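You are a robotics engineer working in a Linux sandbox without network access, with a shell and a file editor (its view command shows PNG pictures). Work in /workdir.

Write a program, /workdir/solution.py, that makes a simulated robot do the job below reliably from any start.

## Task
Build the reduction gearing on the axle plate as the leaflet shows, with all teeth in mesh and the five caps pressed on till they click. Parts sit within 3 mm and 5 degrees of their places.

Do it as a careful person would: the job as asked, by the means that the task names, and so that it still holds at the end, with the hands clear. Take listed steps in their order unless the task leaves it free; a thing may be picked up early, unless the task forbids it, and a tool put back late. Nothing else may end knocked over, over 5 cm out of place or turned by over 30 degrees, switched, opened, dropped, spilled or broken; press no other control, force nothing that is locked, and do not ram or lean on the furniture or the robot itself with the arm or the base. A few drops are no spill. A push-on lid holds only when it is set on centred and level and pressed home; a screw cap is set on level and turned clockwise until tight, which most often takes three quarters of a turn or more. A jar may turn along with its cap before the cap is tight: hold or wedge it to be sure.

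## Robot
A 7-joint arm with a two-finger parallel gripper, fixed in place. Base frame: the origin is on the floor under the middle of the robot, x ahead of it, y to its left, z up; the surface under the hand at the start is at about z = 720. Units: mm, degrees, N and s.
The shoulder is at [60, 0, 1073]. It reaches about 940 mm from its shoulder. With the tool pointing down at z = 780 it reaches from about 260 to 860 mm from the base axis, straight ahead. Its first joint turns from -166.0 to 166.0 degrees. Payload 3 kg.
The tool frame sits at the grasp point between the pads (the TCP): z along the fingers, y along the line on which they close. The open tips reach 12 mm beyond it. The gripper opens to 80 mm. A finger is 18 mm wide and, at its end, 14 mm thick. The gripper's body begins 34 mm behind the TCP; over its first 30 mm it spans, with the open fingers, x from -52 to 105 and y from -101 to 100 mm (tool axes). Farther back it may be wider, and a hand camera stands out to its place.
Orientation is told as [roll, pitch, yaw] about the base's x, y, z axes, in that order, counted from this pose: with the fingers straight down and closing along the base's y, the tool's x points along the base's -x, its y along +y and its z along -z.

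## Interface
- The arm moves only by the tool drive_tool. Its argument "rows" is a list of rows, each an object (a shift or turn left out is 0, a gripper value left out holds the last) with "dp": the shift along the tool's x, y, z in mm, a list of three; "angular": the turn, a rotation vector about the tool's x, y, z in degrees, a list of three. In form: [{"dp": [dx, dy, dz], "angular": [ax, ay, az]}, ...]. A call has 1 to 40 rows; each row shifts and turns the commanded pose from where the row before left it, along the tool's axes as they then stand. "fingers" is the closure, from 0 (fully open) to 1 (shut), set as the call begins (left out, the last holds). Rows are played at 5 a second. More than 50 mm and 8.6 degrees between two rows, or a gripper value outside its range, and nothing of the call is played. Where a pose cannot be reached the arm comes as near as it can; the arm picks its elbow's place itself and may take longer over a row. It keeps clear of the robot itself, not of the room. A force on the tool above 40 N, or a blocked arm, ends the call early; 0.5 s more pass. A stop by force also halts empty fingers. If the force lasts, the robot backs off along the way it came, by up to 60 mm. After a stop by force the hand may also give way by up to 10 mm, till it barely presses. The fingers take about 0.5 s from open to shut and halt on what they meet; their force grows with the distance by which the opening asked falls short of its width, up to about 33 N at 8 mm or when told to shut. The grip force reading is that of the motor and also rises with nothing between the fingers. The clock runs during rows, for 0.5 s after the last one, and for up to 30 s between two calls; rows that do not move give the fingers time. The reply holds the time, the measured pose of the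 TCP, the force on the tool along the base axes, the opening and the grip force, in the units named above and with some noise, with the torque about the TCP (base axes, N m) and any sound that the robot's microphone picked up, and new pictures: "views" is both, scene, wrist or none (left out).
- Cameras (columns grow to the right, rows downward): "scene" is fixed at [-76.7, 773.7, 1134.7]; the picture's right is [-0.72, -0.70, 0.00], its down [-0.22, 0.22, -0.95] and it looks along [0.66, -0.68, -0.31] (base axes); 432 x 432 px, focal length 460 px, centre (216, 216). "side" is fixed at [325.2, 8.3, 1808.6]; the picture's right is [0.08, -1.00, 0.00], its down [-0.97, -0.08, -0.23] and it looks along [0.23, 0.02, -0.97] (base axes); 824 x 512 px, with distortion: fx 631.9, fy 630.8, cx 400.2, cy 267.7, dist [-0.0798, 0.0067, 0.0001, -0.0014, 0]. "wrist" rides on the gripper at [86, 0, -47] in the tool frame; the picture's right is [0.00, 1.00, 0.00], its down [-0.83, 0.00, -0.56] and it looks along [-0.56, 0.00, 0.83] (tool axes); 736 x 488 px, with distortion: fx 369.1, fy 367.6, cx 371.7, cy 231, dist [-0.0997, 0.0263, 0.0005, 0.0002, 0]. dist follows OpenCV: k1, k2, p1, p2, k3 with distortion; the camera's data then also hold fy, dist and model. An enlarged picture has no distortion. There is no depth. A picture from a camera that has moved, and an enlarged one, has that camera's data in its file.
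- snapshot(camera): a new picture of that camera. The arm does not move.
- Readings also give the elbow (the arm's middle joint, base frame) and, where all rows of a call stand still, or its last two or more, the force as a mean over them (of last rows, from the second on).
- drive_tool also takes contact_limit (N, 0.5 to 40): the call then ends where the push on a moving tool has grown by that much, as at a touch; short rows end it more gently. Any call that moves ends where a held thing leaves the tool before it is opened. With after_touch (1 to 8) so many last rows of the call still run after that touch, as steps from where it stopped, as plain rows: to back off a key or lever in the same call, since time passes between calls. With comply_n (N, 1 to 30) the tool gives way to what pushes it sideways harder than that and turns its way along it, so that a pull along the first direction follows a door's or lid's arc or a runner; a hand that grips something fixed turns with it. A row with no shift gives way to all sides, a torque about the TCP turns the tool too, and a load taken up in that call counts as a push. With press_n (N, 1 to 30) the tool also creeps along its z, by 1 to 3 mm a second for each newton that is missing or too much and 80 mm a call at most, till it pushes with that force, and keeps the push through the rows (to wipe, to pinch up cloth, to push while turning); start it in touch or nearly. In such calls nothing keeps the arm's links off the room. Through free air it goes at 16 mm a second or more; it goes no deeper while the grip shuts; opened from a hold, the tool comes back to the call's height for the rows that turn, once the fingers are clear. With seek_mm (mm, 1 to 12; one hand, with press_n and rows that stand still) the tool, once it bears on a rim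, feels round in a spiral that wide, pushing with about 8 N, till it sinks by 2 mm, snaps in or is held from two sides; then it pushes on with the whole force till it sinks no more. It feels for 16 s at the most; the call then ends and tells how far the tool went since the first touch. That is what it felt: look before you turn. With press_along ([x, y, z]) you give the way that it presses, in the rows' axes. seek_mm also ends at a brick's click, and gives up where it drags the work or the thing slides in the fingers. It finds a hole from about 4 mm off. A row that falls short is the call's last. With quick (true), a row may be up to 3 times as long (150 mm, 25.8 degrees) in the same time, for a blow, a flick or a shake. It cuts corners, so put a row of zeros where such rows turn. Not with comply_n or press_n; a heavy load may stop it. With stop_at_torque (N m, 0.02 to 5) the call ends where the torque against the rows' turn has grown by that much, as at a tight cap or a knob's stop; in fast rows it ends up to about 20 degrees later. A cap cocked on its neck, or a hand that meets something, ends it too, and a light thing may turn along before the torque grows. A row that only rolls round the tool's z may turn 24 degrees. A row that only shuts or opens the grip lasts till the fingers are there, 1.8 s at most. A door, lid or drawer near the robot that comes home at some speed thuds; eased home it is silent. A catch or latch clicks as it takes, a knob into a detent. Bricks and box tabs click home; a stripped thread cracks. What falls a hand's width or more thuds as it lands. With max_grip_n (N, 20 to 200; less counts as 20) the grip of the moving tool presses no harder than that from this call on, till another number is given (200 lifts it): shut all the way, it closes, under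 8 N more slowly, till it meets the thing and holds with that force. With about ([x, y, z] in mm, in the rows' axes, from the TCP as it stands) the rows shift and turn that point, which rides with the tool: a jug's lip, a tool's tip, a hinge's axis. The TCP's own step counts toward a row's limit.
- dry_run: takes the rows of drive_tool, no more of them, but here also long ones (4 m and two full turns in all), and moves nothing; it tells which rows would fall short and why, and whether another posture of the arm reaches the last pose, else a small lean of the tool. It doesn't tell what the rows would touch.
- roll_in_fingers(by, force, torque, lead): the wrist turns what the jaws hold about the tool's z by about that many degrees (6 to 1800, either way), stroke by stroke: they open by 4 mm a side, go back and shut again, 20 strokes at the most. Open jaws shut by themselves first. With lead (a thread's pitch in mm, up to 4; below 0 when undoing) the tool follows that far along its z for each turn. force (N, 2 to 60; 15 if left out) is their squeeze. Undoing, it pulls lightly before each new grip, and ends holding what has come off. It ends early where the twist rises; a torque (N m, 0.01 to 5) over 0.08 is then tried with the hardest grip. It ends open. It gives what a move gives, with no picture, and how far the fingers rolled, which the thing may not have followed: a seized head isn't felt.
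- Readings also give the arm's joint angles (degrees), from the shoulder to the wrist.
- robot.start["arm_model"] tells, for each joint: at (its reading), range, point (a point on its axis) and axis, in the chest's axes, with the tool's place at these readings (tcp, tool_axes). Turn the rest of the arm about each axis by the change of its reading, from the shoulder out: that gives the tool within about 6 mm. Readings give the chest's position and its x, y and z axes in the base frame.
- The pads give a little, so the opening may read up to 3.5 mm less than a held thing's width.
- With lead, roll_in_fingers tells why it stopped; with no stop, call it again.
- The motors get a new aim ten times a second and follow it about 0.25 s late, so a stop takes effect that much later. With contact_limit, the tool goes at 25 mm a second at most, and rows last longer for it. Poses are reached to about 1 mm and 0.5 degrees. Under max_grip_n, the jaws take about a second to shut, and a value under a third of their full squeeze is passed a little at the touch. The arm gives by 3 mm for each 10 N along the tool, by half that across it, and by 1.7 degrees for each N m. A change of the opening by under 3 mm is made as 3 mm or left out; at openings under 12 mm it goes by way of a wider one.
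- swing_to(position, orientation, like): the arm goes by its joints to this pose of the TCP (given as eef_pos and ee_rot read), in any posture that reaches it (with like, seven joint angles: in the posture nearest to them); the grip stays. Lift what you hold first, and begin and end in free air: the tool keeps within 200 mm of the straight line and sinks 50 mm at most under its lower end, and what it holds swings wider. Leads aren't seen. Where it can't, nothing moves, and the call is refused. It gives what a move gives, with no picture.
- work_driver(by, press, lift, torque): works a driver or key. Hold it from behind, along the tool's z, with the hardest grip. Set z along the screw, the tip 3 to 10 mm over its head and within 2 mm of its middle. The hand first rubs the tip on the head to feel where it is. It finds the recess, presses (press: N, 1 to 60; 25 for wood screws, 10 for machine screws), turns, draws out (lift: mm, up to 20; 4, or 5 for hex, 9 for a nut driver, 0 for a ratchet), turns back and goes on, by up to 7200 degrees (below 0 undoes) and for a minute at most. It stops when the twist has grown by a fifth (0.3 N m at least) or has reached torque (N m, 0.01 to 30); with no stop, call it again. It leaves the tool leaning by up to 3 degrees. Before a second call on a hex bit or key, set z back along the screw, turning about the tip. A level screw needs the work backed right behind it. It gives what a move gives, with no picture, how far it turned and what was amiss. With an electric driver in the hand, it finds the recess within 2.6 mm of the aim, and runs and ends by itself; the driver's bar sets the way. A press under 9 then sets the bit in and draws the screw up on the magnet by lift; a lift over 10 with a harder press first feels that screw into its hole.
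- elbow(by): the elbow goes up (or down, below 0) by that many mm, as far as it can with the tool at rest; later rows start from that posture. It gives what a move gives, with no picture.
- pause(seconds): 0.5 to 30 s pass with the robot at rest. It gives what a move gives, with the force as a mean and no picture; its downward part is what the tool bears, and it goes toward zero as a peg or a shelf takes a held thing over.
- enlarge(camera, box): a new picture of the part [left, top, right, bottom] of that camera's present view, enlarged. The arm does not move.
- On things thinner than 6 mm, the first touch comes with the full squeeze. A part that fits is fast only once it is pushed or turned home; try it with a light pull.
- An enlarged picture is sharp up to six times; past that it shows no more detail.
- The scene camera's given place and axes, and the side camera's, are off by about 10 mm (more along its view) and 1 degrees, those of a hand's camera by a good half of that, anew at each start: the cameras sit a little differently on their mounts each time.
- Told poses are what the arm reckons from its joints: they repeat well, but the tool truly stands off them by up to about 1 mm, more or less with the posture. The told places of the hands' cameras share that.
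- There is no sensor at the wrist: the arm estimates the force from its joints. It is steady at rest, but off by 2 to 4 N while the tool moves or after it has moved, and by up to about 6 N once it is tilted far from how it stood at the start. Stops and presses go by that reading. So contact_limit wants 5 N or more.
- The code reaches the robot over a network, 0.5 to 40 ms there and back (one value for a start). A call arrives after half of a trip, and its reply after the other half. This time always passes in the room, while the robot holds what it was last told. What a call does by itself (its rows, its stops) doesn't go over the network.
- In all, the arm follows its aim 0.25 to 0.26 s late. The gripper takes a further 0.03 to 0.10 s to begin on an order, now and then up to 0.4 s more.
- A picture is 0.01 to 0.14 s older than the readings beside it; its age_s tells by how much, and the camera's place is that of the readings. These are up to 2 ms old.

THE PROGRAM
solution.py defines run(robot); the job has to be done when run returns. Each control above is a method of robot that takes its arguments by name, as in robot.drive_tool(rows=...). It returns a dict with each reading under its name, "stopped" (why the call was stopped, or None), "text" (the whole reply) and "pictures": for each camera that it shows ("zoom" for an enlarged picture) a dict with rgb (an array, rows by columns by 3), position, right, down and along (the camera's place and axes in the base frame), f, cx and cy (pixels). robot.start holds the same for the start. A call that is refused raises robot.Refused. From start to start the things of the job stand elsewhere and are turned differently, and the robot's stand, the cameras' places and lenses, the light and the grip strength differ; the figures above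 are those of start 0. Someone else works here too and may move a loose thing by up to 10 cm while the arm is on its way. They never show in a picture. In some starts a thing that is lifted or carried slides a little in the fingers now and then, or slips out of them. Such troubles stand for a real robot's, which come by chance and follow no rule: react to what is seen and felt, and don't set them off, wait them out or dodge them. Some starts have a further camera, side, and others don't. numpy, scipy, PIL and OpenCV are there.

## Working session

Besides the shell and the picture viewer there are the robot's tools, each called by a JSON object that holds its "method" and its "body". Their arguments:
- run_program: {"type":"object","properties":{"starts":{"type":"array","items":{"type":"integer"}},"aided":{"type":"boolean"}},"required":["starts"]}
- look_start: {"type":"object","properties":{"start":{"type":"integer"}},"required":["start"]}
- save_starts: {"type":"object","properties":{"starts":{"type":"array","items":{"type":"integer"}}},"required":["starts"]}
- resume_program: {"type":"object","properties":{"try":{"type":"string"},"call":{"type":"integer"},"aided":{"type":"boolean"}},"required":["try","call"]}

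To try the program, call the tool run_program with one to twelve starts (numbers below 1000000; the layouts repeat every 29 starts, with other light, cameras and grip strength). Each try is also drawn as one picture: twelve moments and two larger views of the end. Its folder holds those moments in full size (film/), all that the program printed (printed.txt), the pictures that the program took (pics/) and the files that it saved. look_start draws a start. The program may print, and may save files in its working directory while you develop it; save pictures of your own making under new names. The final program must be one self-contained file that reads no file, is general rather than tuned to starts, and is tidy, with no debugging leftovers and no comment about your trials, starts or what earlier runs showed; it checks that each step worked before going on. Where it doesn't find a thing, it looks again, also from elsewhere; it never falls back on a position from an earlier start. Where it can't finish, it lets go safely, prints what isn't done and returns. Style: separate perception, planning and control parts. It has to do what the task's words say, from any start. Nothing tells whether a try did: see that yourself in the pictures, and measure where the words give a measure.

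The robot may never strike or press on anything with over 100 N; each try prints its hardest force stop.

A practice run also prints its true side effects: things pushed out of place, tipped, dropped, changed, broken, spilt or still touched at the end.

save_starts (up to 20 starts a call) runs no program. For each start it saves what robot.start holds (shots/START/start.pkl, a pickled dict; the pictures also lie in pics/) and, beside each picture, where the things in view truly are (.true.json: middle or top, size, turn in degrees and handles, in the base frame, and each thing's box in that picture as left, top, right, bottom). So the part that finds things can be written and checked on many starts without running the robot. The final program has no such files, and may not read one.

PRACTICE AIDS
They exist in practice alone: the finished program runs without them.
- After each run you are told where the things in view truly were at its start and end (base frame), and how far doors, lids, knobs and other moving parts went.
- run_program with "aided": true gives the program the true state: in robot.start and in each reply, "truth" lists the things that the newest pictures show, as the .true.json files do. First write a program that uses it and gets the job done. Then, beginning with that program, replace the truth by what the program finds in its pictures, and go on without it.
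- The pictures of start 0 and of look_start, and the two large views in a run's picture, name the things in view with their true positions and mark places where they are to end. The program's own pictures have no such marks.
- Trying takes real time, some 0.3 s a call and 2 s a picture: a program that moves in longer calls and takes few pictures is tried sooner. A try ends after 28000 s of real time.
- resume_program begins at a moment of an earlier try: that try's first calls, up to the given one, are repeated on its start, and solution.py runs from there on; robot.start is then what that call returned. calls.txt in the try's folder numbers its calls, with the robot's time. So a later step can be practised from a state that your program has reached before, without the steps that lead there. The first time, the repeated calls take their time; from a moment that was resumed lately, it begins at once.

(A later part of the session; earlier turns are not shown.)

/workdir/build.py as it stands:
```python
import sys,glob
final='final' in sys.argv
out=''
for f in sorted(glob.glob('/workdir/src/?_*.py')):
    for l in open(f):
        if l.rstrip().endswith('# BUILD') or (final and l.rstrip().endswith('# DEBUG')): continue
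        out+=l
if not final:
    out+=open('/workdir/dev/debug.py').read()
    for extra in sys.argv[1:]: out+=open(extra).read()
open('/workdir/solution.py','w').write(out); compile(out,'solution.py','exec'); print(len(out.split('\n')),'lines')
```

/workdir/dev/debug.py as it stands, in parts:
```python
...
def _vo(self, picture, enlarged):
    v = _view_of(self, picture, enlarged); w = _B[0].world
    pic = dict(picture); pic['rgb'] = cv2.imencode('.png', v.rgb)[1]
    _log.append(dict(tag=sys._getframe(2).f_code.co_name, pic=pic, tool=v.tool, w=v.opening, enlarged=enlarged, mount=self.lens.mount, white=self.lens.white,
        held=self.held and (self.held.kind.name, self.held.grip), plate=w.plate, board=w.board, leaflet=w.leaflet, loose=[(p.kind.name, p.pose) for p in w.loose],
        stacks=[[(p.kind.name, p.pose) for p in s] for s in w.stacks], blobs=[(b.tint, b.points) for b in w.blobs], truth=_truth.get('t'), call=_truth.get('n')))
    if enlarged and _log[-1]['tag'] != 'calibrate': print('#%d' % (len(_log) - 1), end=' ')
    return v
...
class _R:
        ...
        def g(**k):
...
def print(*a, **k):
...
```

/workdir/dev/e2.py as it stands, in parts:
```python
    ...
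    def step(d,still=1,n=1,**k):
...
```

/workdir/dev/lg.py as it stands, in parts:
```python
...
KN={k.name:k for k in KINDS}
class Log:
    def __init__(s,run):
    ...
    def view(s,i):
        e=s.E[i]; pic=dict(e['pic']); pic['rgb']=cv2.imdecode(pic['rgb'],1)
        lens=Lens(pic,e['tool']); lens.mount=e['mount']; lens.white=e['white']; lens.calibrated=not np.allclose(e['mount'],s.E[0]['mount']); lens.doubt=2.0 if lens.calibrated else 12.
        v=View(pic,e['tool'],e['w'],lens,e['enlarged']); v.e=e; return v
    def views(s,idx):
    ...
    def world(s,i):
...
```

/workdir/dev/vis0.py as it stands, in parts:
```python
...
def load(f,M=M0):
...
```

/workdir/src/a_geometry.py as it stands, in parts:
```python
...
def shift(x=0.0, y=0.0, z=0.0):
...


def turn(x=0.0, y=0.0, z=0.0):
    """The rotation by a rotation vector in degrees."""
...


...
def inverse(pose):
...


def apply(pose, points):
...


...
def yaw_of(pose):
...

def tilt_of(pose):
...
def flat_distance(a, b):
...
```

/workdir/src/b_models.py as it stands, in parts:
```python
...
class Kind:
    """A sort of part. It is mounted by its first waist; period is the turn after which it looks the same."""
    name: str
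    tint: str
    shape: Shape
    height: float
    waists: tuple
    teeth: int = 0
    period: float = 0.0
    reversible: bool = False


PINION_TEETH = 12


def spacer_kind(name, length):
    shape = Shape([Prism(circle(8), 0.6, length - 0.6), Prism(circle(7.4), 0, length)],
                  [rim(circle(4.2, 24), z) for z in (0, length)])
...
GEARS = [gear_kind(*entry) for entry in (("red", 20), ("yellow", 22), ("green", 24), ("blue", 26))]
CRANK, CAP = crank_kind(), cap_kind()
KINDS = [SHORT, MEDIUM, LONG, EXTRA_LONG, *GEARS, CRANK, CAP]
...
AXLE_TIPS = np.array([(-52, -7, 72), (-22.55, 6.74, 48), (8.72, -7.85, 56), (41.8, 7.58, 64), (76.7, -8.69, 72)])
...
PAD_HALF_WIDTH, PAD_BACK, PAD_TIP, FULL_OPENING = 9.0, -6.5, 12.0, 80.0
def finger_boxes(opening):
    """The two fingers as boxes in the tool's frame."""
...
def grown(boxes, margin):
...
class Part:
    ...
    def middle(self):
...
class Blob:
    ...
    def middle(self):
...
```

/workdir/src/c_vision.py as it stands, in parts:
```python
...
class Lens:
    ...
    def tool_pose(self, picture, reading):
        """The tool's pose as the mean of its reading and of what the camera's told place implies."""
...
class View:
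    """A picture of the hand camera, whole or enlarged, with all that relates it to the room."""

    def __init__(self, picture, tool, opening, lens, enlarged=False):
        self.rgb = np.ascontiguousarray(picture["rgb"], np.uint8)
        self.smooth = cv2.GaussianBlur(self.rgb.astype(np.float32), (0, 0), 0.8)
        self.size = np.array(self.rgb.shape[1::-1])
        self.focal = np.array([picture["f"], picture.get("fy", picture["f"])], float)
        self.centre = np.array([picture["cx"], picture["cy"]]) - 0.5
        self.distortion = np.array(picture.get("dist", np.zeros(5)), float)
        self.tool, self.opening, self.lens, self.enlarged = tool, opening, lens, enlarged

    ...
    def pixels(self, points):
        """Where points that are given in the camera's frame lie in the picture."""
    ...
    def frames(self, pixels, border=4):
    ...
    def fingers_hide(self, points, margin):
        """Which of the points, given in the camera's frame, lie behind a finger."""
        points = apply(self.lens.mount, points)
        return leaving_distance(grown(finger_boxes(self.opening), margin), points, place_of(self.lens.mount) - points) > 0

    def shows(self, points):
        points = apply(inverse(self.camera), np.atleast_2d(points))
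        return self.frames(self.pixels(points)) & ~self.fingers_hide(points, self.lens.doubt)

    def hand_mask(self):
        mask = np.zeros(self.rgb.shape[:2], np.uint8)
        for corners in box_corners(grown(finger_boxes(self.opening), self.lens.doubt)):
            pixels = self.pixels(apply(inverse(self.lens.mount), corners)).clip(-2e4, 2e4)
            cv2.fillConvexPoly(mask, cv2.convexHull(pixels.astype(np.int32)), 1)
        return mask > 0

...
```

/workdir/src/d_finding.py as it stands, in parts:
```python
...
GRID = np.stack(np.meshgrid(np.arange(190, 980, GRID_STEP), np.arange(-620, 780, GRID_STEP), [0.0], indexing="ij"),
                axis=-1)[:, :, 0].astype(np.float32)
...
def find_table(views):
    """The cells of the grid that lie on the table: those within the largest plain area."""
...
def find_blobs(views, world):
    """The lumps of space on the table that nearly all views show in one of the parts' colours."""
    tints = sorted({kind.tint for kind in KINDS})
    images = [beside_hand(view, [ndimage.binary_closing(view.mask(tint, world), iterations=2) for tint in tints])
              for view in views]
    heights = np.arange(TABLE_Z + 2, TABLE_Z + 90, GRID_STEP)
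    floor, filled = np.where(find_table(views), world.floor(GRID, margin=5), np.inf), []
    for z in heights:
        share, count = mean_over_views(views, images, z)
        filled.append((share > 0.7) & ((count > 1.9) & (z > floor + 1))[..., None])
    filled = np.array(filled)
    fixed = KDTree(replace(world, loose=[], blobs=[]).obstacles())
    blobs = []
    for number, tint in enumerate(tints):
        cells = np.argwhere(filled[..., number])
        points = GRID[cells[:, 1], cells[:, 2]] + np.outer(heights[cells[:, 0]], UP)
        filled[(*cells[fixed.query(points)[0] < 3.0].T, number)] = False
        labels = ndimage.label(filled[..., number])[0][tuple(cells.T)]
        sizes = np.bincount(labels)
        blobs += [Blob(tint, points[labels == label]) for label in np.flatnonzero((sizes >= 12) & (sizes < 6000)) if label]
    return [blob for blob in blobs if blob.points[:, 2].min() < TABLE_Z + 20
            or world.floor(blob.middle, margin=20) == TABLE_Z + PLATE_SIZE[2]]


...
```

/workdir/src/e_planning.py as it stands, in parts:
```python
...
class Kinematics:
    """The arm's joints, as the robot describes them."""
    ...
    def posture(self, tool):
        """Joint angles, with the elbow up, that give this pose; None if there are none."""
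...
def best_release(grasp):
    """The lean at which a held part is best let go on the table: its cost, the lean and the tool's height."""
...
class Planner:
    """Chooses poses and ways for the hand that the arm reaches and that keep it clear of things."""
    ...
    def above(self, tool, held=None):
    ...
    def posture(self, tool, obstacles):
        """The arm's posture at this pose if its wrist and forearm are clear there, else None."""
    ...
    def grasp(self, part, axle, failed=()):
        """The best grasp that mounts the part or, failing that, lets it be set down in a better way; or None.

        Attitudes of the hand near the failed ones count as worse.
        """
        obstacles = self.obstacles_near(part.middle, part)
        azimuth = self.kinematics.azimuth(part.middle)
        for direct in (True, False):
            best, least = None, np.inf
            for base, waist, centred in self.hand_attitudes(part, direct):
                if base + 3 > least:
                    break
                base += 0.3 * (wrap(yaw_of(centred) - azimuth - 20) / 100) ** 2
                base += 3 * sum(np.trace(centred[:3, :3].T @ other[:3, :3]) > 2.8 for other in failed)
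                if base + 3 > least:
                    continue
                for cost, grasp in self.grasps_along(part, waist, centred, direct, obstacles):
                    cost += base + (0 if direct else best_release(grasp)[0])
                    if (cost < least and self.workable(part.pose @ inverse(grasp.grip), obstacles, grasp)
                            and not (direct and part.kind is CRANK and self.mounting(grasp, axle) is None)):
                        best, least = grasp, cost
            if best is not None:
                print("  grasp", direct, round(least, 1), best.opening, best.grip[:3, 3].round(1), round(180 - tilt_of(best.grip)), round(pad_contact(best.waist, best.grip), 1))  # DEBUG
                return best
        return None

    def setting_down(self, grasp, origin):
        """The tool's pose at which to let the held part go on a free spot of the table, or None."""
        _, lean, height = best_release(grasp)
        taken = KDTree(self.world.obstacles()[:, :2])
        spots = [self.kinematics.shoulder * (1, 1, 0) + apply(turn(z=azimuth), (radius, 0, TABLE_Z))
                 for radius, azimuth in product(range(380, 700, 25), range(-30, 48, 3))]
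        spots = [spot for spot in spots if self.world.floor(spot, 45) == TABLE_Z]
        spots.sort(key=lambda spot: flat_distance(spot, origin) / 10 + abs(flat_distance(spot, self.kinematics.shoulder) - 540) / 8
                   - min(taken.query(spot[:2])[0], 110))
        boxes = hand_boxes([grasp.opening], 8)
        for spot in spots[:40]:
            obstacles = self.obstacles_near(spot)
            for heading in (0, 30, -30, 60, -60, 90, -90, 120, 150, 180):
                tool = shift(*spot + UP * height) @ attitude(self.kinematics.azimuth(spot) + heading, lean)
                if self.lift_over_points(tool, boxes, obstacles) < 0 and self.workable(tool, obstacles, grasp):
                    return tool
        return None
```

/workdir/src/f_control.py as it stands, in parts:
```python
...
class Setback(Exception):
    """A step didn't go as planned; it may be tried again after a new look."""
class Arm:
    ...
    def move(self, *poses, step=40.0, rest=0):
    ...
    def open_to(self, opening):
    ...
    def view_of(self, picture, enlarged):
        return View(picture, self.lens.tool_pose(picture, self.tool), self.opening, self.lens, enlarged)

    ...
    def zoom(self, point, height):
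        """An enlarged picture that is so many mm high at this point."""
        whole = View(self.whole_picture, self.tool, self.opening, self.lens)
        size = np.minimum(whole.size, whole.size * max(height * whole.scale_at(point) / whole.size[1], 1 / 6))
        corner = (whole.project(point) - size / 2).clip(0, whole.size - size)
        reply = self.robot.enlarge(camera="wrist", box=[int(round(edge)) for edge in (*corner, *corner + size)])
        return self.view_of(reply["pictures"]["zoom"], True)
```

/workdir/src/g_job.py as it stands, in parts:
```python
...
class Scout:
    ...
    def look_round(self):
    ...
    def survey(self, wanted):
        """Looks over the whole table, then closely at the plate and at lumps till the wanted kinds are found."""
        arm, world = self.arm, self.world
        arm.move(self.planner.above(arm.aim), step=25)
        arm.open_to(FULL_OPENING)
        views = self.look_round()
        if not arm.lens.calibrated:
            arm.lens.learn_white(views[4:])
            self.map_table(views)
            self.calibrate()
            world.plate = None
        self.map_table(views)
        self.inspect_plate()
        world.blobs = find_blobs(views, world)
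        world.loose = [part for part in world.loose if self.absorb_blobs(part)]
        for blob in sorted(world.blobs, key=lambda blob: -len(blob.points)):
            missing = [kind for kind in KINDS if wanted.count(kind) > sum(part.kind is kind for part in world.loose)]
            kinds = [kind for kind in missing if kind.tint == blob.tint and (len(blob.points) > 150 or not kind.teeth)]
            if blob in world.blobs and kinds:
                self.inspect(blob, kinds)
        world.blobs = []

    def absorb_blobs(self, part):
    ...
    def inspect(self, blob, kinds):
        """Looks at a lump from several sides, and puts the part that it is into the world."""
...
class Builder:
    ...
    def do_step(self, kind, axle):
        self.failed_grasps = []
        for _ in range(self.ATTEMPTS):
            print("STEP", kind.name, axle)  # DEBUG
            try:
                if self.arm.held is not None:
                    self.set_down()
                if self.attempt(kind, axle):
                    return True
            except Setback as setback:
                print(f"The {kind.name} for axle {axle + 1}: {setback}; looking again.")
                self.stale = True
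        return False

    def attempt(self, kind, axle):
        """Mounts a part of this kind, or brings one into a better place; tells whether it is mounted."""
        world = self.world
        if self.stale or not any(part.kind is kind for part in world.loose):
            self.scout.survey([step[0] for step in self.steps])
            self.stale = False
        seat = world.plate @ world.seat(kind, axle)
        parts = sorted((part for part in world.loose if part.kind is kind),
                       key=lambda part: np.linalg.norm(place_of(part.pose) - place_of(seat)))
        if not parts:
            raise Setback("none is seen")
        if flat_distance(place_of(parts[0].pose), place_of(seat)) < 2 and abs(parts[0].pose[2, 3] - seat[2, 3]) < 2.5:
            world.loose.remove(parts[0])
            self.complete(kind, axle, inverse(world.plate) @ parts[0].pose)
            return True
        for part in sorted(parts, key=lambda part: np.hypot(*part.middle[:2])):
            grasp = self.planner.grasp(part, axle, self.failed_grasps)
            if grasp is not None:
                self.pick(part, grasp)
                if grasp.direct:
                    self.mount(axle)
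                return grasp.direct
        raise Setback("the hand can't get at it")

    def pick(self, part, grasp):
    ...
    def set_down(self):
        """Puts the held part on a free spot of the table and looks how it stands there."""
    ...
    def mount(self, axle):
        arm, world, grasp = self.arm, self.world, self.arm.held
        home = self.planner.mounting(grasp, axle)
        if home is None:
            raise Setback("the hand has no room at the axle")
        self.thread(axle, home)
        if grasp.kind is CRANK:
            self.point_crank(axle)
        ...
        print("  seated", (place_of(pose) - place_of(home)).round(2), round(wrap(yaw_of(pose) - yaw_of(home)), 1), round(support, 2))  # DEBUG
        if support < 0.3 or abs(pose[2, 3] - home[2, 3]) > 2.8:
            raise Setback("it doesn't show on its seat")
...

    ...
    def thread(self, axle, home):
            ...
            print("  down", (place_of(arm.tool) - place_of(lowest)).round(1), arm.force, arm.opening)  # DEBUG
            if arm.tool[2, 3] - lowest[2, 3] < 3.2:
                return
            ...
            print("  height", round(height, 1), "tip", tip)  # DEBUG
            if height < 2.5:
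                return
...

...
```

View /workdir/pics/a.png

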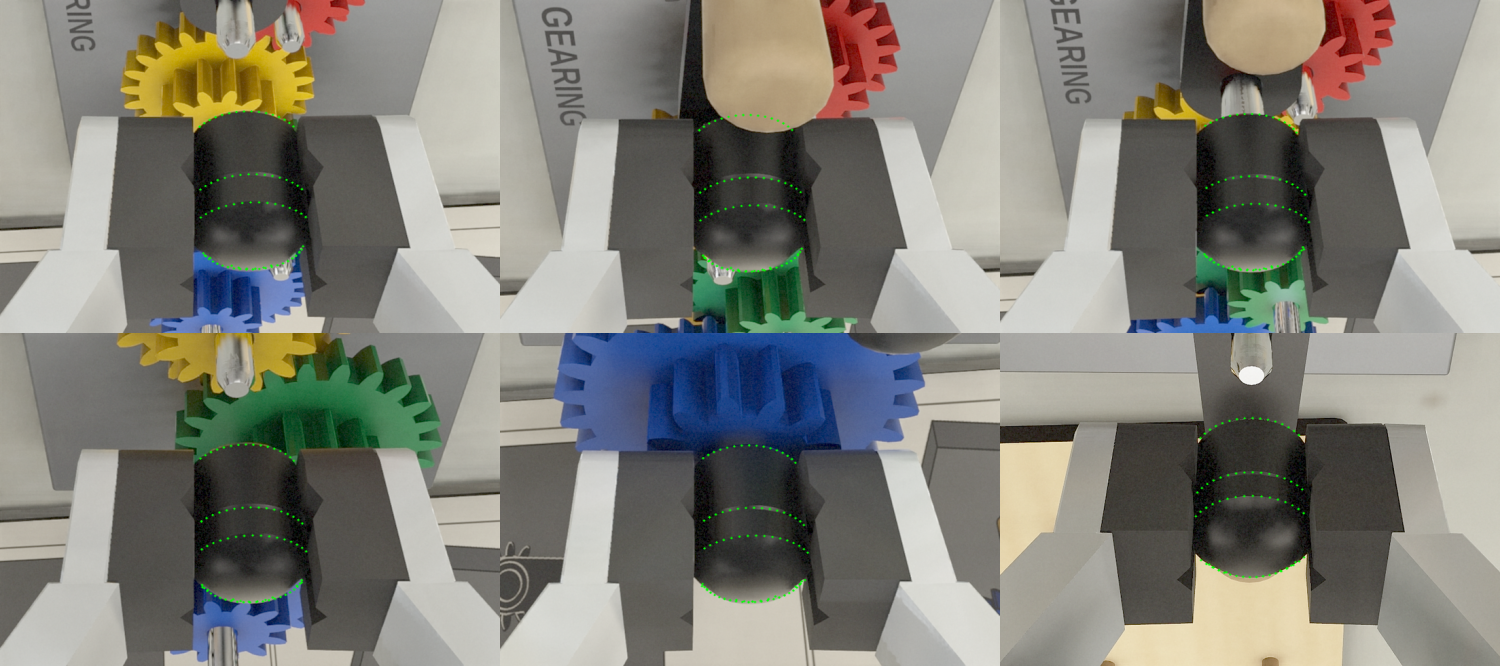

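```bash
cd /workdir && cat > dev/ow.py <<'E'
# offline worlds from the saved truth
import sys; sys.path.insert(0,'/workdir/dev')
from lg import *
import json
def truth(n):
    T={}
    for f in glob.glob(f'/workdir/shots/{n}/pics/*.true.json'):
        d=json.load(open(f)); d=d if isinstance(d,list) else next(v for v in d.values() if isinstance(v,list))
        for t in d: T[(t['name'],tuple(t.get('centre',t.get('middle',()))))]=t
    return list(T.values())
if __name__=='__main__':
    print(truth(13)[0])
    for n in range(15):
        T=truth(n); print(n,len(T),[(t['name'][:12],t['centre'],t['yaw']) for t in T if t['name'] not in KN],[(t['name'],t['centre'],round(np.hypot(t['centre'][0]-60,t['centre'][1]))) for t in T if t['name'] in KN and np.hypot(t['centre'][0]-60,t['centre'][1])>785])
E
python dev/ow.py
```

```text
{'name': 'axle plate', 'centre': [573.0, -54.0, 756.0], 'size': [220.0, 110.0, 72.0], 'yaw': 8.0, 'tilt': 0, 'foot_top_z': [720.0, 792.0], 'box': [143, 227, 238, 311]}
0 16 [('axle plate', [517.0, 14.0, 756.0], 168.0)] [('short spacer', [799.0, 397.0, 725.0], 839)]
1 16 [('axle plate', [680.0, 205.0, 756.0], -5.0)] []
2 16 [('axle plate', [605.0, 104.0, 756.0], -88.0)] [('hand crank', [750.0, 433.0, 749.0], 815)]
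3 16 [('axle plate', [486.0, 275.0, 756.0], 1.0)] [('medium spacer', [642.0, 609.0, 729.0], 842), ('hand crank', [811.0, 461.0, 749.0], 881)]
4 16 [('axle plate', [654.0, 205.0, 756.0], -90.0)] [('medium spacer', [789.0, 463.0, 729.0], 864), ('hand crank', [699.0, 604.0, 749.0], 879)]
5 16 [('axle plate', [578.0, 128.0, 756.0], -94.0)] [('extra long spacer', [816.0, 432.0, 737.0], 871)]
6 16 [('axle plate', [602.0, 143.0, 756.0], -86.0)] []
7 16 [('axle plate', [649.0, 114.0, 756.0], -89.0)] [('short spacer', [795.0, 422.0, 725.0], 848), ('extra long spacer', [730.0, 434.0, 743.0], 798)]
8 16 [('axle plate', [604.0, 102.0, 756.0], -92.0)] []
9 16 [('axle plate', [638.0, 65.0, 756.0], -89.0)] [('axle cap', [826.0, -258.0, 727.0], 808)]
10 16 [('axle plate', [501.0, 171.0, 756.0], 167.0)] [('hand crank', [708.0, 450.0, 749.0], 789)]
11 16 [('axle plate', [458.0, 205.0, 756.0], 7.0)] []
12 16 [('axle plate', [590.0, 100.0, 756.0], -90.0)] []
13 16 [('axle plate', [573.0, -54.0, 756.0], 8.0)] [('short spacer', [893.0, 264.0, 725.0], 874), ('hand crank', [845.0, 296.0, 749.0], 839), ('axle cap', [848.0, 82.0, 727.0], 792), ('axle cap', [854.0, -24.0, 727.0], 794), ('axle cap', [815.0, -288.0, 727.0], 808)]
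14 16 [('axle plate', [600.0, -3.0, 756.0], -90.0)] [('hand crank', [801.0, 290.0, 749.0], 796)]
```

```bash
cd /workdir && cat > /tmp/t.py <<'E'
import sys; sys.path.insert(0,'/workdir/dev')
from ow import *
for n in (13,3,7):
  st=pickle.load(open(f'shots/{n}/start.pkl','rb')); K=Kinematics(st)
  w=pickle.load(open(f'dev/w{n}.pkl','rb')); w.blobs=[]; w.loose=[]; P=Planner(K,w,Log('017_start1').view(40).lens)
  print(n,w.leaflet[:3,3],yaw_of(w.leaflet),w.board[:3,3],yaw_of(w.board),K.shoulder)
  for t in truth(n):
    if t['name'] in KN: k=KN[t['name']]; w.loose.append(Part(k,shift(*t['centre'][:2],t['foot_top_z'][0])@turn(z=t['yaw'])@shift(12.5*(k is CRANK))))
  w.stacks[1].append(Part(GEARS[0],shift(*AXLE_TIPS[1,:2],23)))
  far=[p for p in w.loose if flat_distance(p.middle,K.shoulder)>780]
  for p in sorted(far,key=lambda p:p.kind is not CRANK):
    t0=time.time(); g=P.grasp(p,0)
    if g is None: print(p.kind.name,p.middle,None)
    else: T=p.pose@inverse(g.grip); print(p.kind.name,p.middle.round(),'lean',round(180-tilt_of(T)),'yaw',round(yaw_of(T)),K.posture(T).round(),g.direct or np.round(best_release(g),1),'%.1fs'%(time.time()-t0))
    w.loose.remove(p)
E
OMP_NUM_THREADS=1 python /tmp/t.py
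```

```text
13 [903.8261191    3.38064121 720.        ] 0.0 [720.17409724 251.85132023 720.00000362] -89.89683894168236 [  59.8    0.1 1073. ]
  grasp False 3.5 30 [-16.8  16.   56.9] 12 13.8
hand crank [845. 296. 748.] lean 12 yaw 52 [ 18.  78.   0.  38.   8.  54. -38.] [ 0.1 12.  52.1] 0.8s
  grasp False 9.0 34 [-9.9  0.  13.1] 44 6.4
short spacer [893. 264. 725.] lean 44 yaw -187 [  19.   87.   -3.   37.  -46.   21. -115.] [  0.5 -40.   16.4] 2.1s
  grasp True 4.2 33 [ 0.  0. 13.] 0 9.5
axle cap [848.  82. 726.] lean 0 yaw 25 [  6.  80.  -0.  37.  -0.  63. -19.] True 0.2s
  grasp False 4.3 33 [-3.  0. 13.] 0 9.5
axle cap [854. -24. 726.] lean 0 yaw 23 [ -2.  80.  -0.  38.  -0.  62. -25.] [ 0.  0. 13.] 10.3s
  grasp False 4.9 33 [-2.2 -0.  13.9] 4 8.6
axle cap [ 815. -288.  726.] lean 4 yaw -3 [-21.  81.   0.  36.   1.  59. -19.] [ 0.   4.  13.7] 10.4s
  grasp True 4.2 33 [ 0.  0. 13.] 0 9.5
axle cap [ 813. -211.  726.] lean 0 yaw 4 [-16.  74.  -0.  49.  -0.  57. -20.] True 0.2s
3 [791.67026601 200.37536046 720.        ] -1.0 [620.72342459 452.60179193 720.0000013 ] -89.56918451207605 [  60.     0.  1072.9]
  grasp False 4.2 30 [-4.7 16.  60.2] 24 13.5
hand crank [811. 461. 748.] lean 24 yaw 28 [31. 79. -0. 42. -2. 35.  5.] [ 0.2 24.  53.1] 1.1s
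  grasp False 4.0 34 [ 7.3  0.  14. ] 20 14.3
medium spacer [642. 609. 729.] lean 20 yaw 70 [ 45.  83.   0.  37.  12.  42. -32.] [ 0.3 18.  15.5] 0.6s
7 [824.80538704 158.70699744 720.        ] -1.0 [683.41134491 413.07987517 720.00000014] -98.75027696869287 [  59.8    0.  1073.1]
  grasp False 7.5 34 [ 7.3 -0.  14. ] 20 6.3
short spacer [795. 422. 725.] lean 20 yaw 31 [30. 84.  0. 36.  1. 40. -2.] [ 0.2 16.  15.4] 16.9s
  grasp False 2.7 34 [-3.   0.  28.8] 0 15.2
extra long spacer [730. 434. 743.] lean 0 yaw 64 [ 33.  78.  -0.  37.   0.  64. -31.] [ 0.   0.  28.2] 0.3s
  grasp True 7.5 33 [ 0.   0.  17.2] 0 5.3
axle cap [809. 218. 726.] lean 0 yaw -4 [16. 73. -0. 51.  0. 56. 20.] True 0.2s
```

```bash
cd /workdir && python - <<'E'
def sub(p,a,b,n=1):
    s=open(p).read(); assert s.count(a)>=1,(p,a); open(p,'w').write(s.replace(a,b))
# views know what the hand holds
p='src/c_vision.py'
sub(p,"def __init__(self, picture, tool, opening, lens, enlarged=False):","def __init__(self, picture, tool, hand, lens, enlarged=False):\n        \"\"\"hand holds the boxes, in the tool's frame, that stand in the camera's way.\"\"\"")
sub(p,"self.tool, self.opening, self.lens, self.enlarged = tool, opening, lens, enlarged","self.tool, self.hand, self.lens, self.enlarged = tool, hand, lens, enlarged")
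sub(p,"grown(finger_boxes(self.opening), margin)","grown(self.hand, margin)")
sub(p,"grown(finger_boxes(self.opening), self.lens.doubt)","grown(self.hand, self.lens.doubt)")
sub(p,'''    def shows(self, points):
        points = apply(inverse(self.camera), np.atleast_2d(points))
        return self.frames(self.pixels(points)) & ~self.fingers_hide(points, self.lens.doubt)

''','')
p='src/f_control.py'
sub(p,"""        return View(picture, self.lens.tool_pose(picture, self.tool), self.opening, self.lens, enlarged)""","""        hand = finger_boxes(self.opening)
        if self.held is not None and not enlarged:
            hand = np.vstack([hand, [[self.held.points.min(axis=0), self.held.points.max(axis=0)]]])
        return View(picture, self.lens.tool_pose(picture, self.tool), hand, self.lens, enlarged)""")
sub(p,"View(self.whole_picture, self.tool, self.opening, self.lens)","View(self.whole_picture, self.tool, finger_boxes(self.opening), self.lens)")
sub('dev/debug.py',"w=v.opening","w=self.opening, hand=v.hand")
sub('dev/lg.py',"e['w'],lens","e.get('hand',finger_boxes(e['w'])),lens")
p='src/d_finding.py'
sub(p,"""    floor, filled = np.where(find_table(views), world.floor(GRID, margin=5), np.inf), []""","""    in_reach = (GRID[..., 0] > 240) & (np.linalg.norm(GRID, axis=2) < 980)
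    floor, filled = np.where(find_table(views) & in_reach, world.floor(GRID, margin=5), np.inf), []""")
p='src/g_job.py'
sub(p,"""        arm.move(self.planner.above(arm.aim), step=25)
        arm.open_to(FULL_OPENING)
        views = self.look_round()""","""        arm.move(self.planner.above(arm.aim, arm.held), step=15)
        if arm.held is None:
            arm.open_to(FULL_OPENING)
        else:
            wanted.remove(arm.held.kind)
        views = self.look_round()""")
sub(p,"""        for blob in sorted(world.blobs, key=lambda blob: -len(blob.points)):
            missing = [kind for kind in KINDS if wanted.count(kind) > sum(part.kind is kind for part in world.loose)]
            kinds = [kind for kind in missing if kind.tint == blob.tint and (len(blob.points) > 150 or not kind.teeth)]
            if blob in world.blobs and kinds:
                self.inspect(blob, kinds)
        world.blobs = []
""","""        for misfit, blob in product((0.8, np.inf), sorted(world.blobs, key=lambda blob: -len(blob.points))):
            kinds = [kind for kind in KINDS if kind.tint == blob.tint and (len(blob.points) > 150 or not kind.teeth)
                     and wanted.count(kind) > sum(part.kind is kind for part in world.loose)]
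            if blob in world.blobs and any(abs(np.log(len(blob.points) / kind.lump)) < misfit for kind in kinds):
                self.inspect(blob, kinds)
        world.blobs = []
""")
sub(p,"""                if self.arm.held is not None:
                    self.set_down()
                if self.attempt(kind, axle):""","""                if self.attempt(kind, axle):""")
sub(p,"""        if self.stale or not any(part.kind is kind for part in world.loose):
            self.scout.survey([step[0] for step in self.steps])
            self.stale = False
""","""        if self.stale or not any(part.kind is kind for part in world.loose):
            self.scout.survey([step[0] for step in self.steps])
            self.stale = False
        if self.arm.held is not None:
            self.set_down()
""")
sub(p,"""        for part in sorted(parts, key=lambda part: np.hypot(*part.middle[:2])):
            grasp = self.planner.grasp(part, axle, self.failed_grasps)
            if grasp is not None:
                self.pick(part, grasp)
                if grasp.direct:
                    self.mount(axle)
                return grasp.direct
        raise Setback("the hand can't get at it")
""","""        parts.sort(key=lambda part: np.hypot(*part.middle[:2]))
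        for part in parts + self.planner.neighbours(parts):
            grasp = self.planner.grasp(part, axle if part in parts else None, self.failed_grasps)
            if grasp is not None:
                self.pick(part, grasp)
                if grasp.direct:
                    self.mount(axle)
                else:
                    self.set_down()
                return grasp.direct
        raise Setback("the hand can't get at it")
""")
sub(p,"if arm.tool[2, 3] - lowest[2, 3] < 3.2:","if arm.tool[2, 3] - lowest[2, 3] < (5.0 if held.kind is CAP else 3.2):")
sub(p,"if height < 2.5:","if height < 2.8:")
sub(p,"support < 0.3 or abs(pose[2, 3] - home[2, 3]) > 2.8","support < 0.3 or abs(pose[2, 3] - home[2, 3]) > 2.8")
p='src/e_planning.py'
sub(p,"""        Attitudes of the hand near the failed ones count as worse.
""","""        Without an axle it is only to be set down. Attitudes of the hand near the failed ones count as worse.
""")
sub(p,"for direct in (True, False):","for direct in (False,) if axle is None else (True, False):")
sub(p,"""    def setting_down(self""","""    def neighbours(self, parts):
        \"\"\"The other loose parts that stand near enough to these to be in the hand's way, nearest first.\"\"\"
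        distances = {other: min(flat_distance(other.middle, part.middle) for part in parts)
                     for other in self.world.loose if other not in parts}
        return sorted((other for other in distances if distances[other] < 125), key=distances.get)

    def setting_down(self""")
sub('src/b_models.py',"""    reversible: bool = False

""","""    reversible: bool = False

    @property
    def lump(self):
        \"\"\"About how many cells the lump has as which it shows from afar.\"\"\"
        return 0.15 * len(self.shape.surface) ** 1.25

""")
E
cd src && python -c "
from g_job import *
for k in KINDS: print(k.name,len(k.shape.surface),k.lump)"
```

```text
short spacer 282 173.34153754658362
medium spacer 426 290.30415913474155
long spacer 570 417.76767064493384
extra long spacer 698 538.1589128370309
red gear 1367 1246.8146663516
yellow gear 1527 1431.8253769832158
green gear 1679 1612.146962090567
blue gear 1883 1860.604894502846
hand crank 1540 1447.0787301447497
axle cap 267 161.8938442630824
```

```bash
cd /workdir && python build.py
```

```text
1931 lines
```

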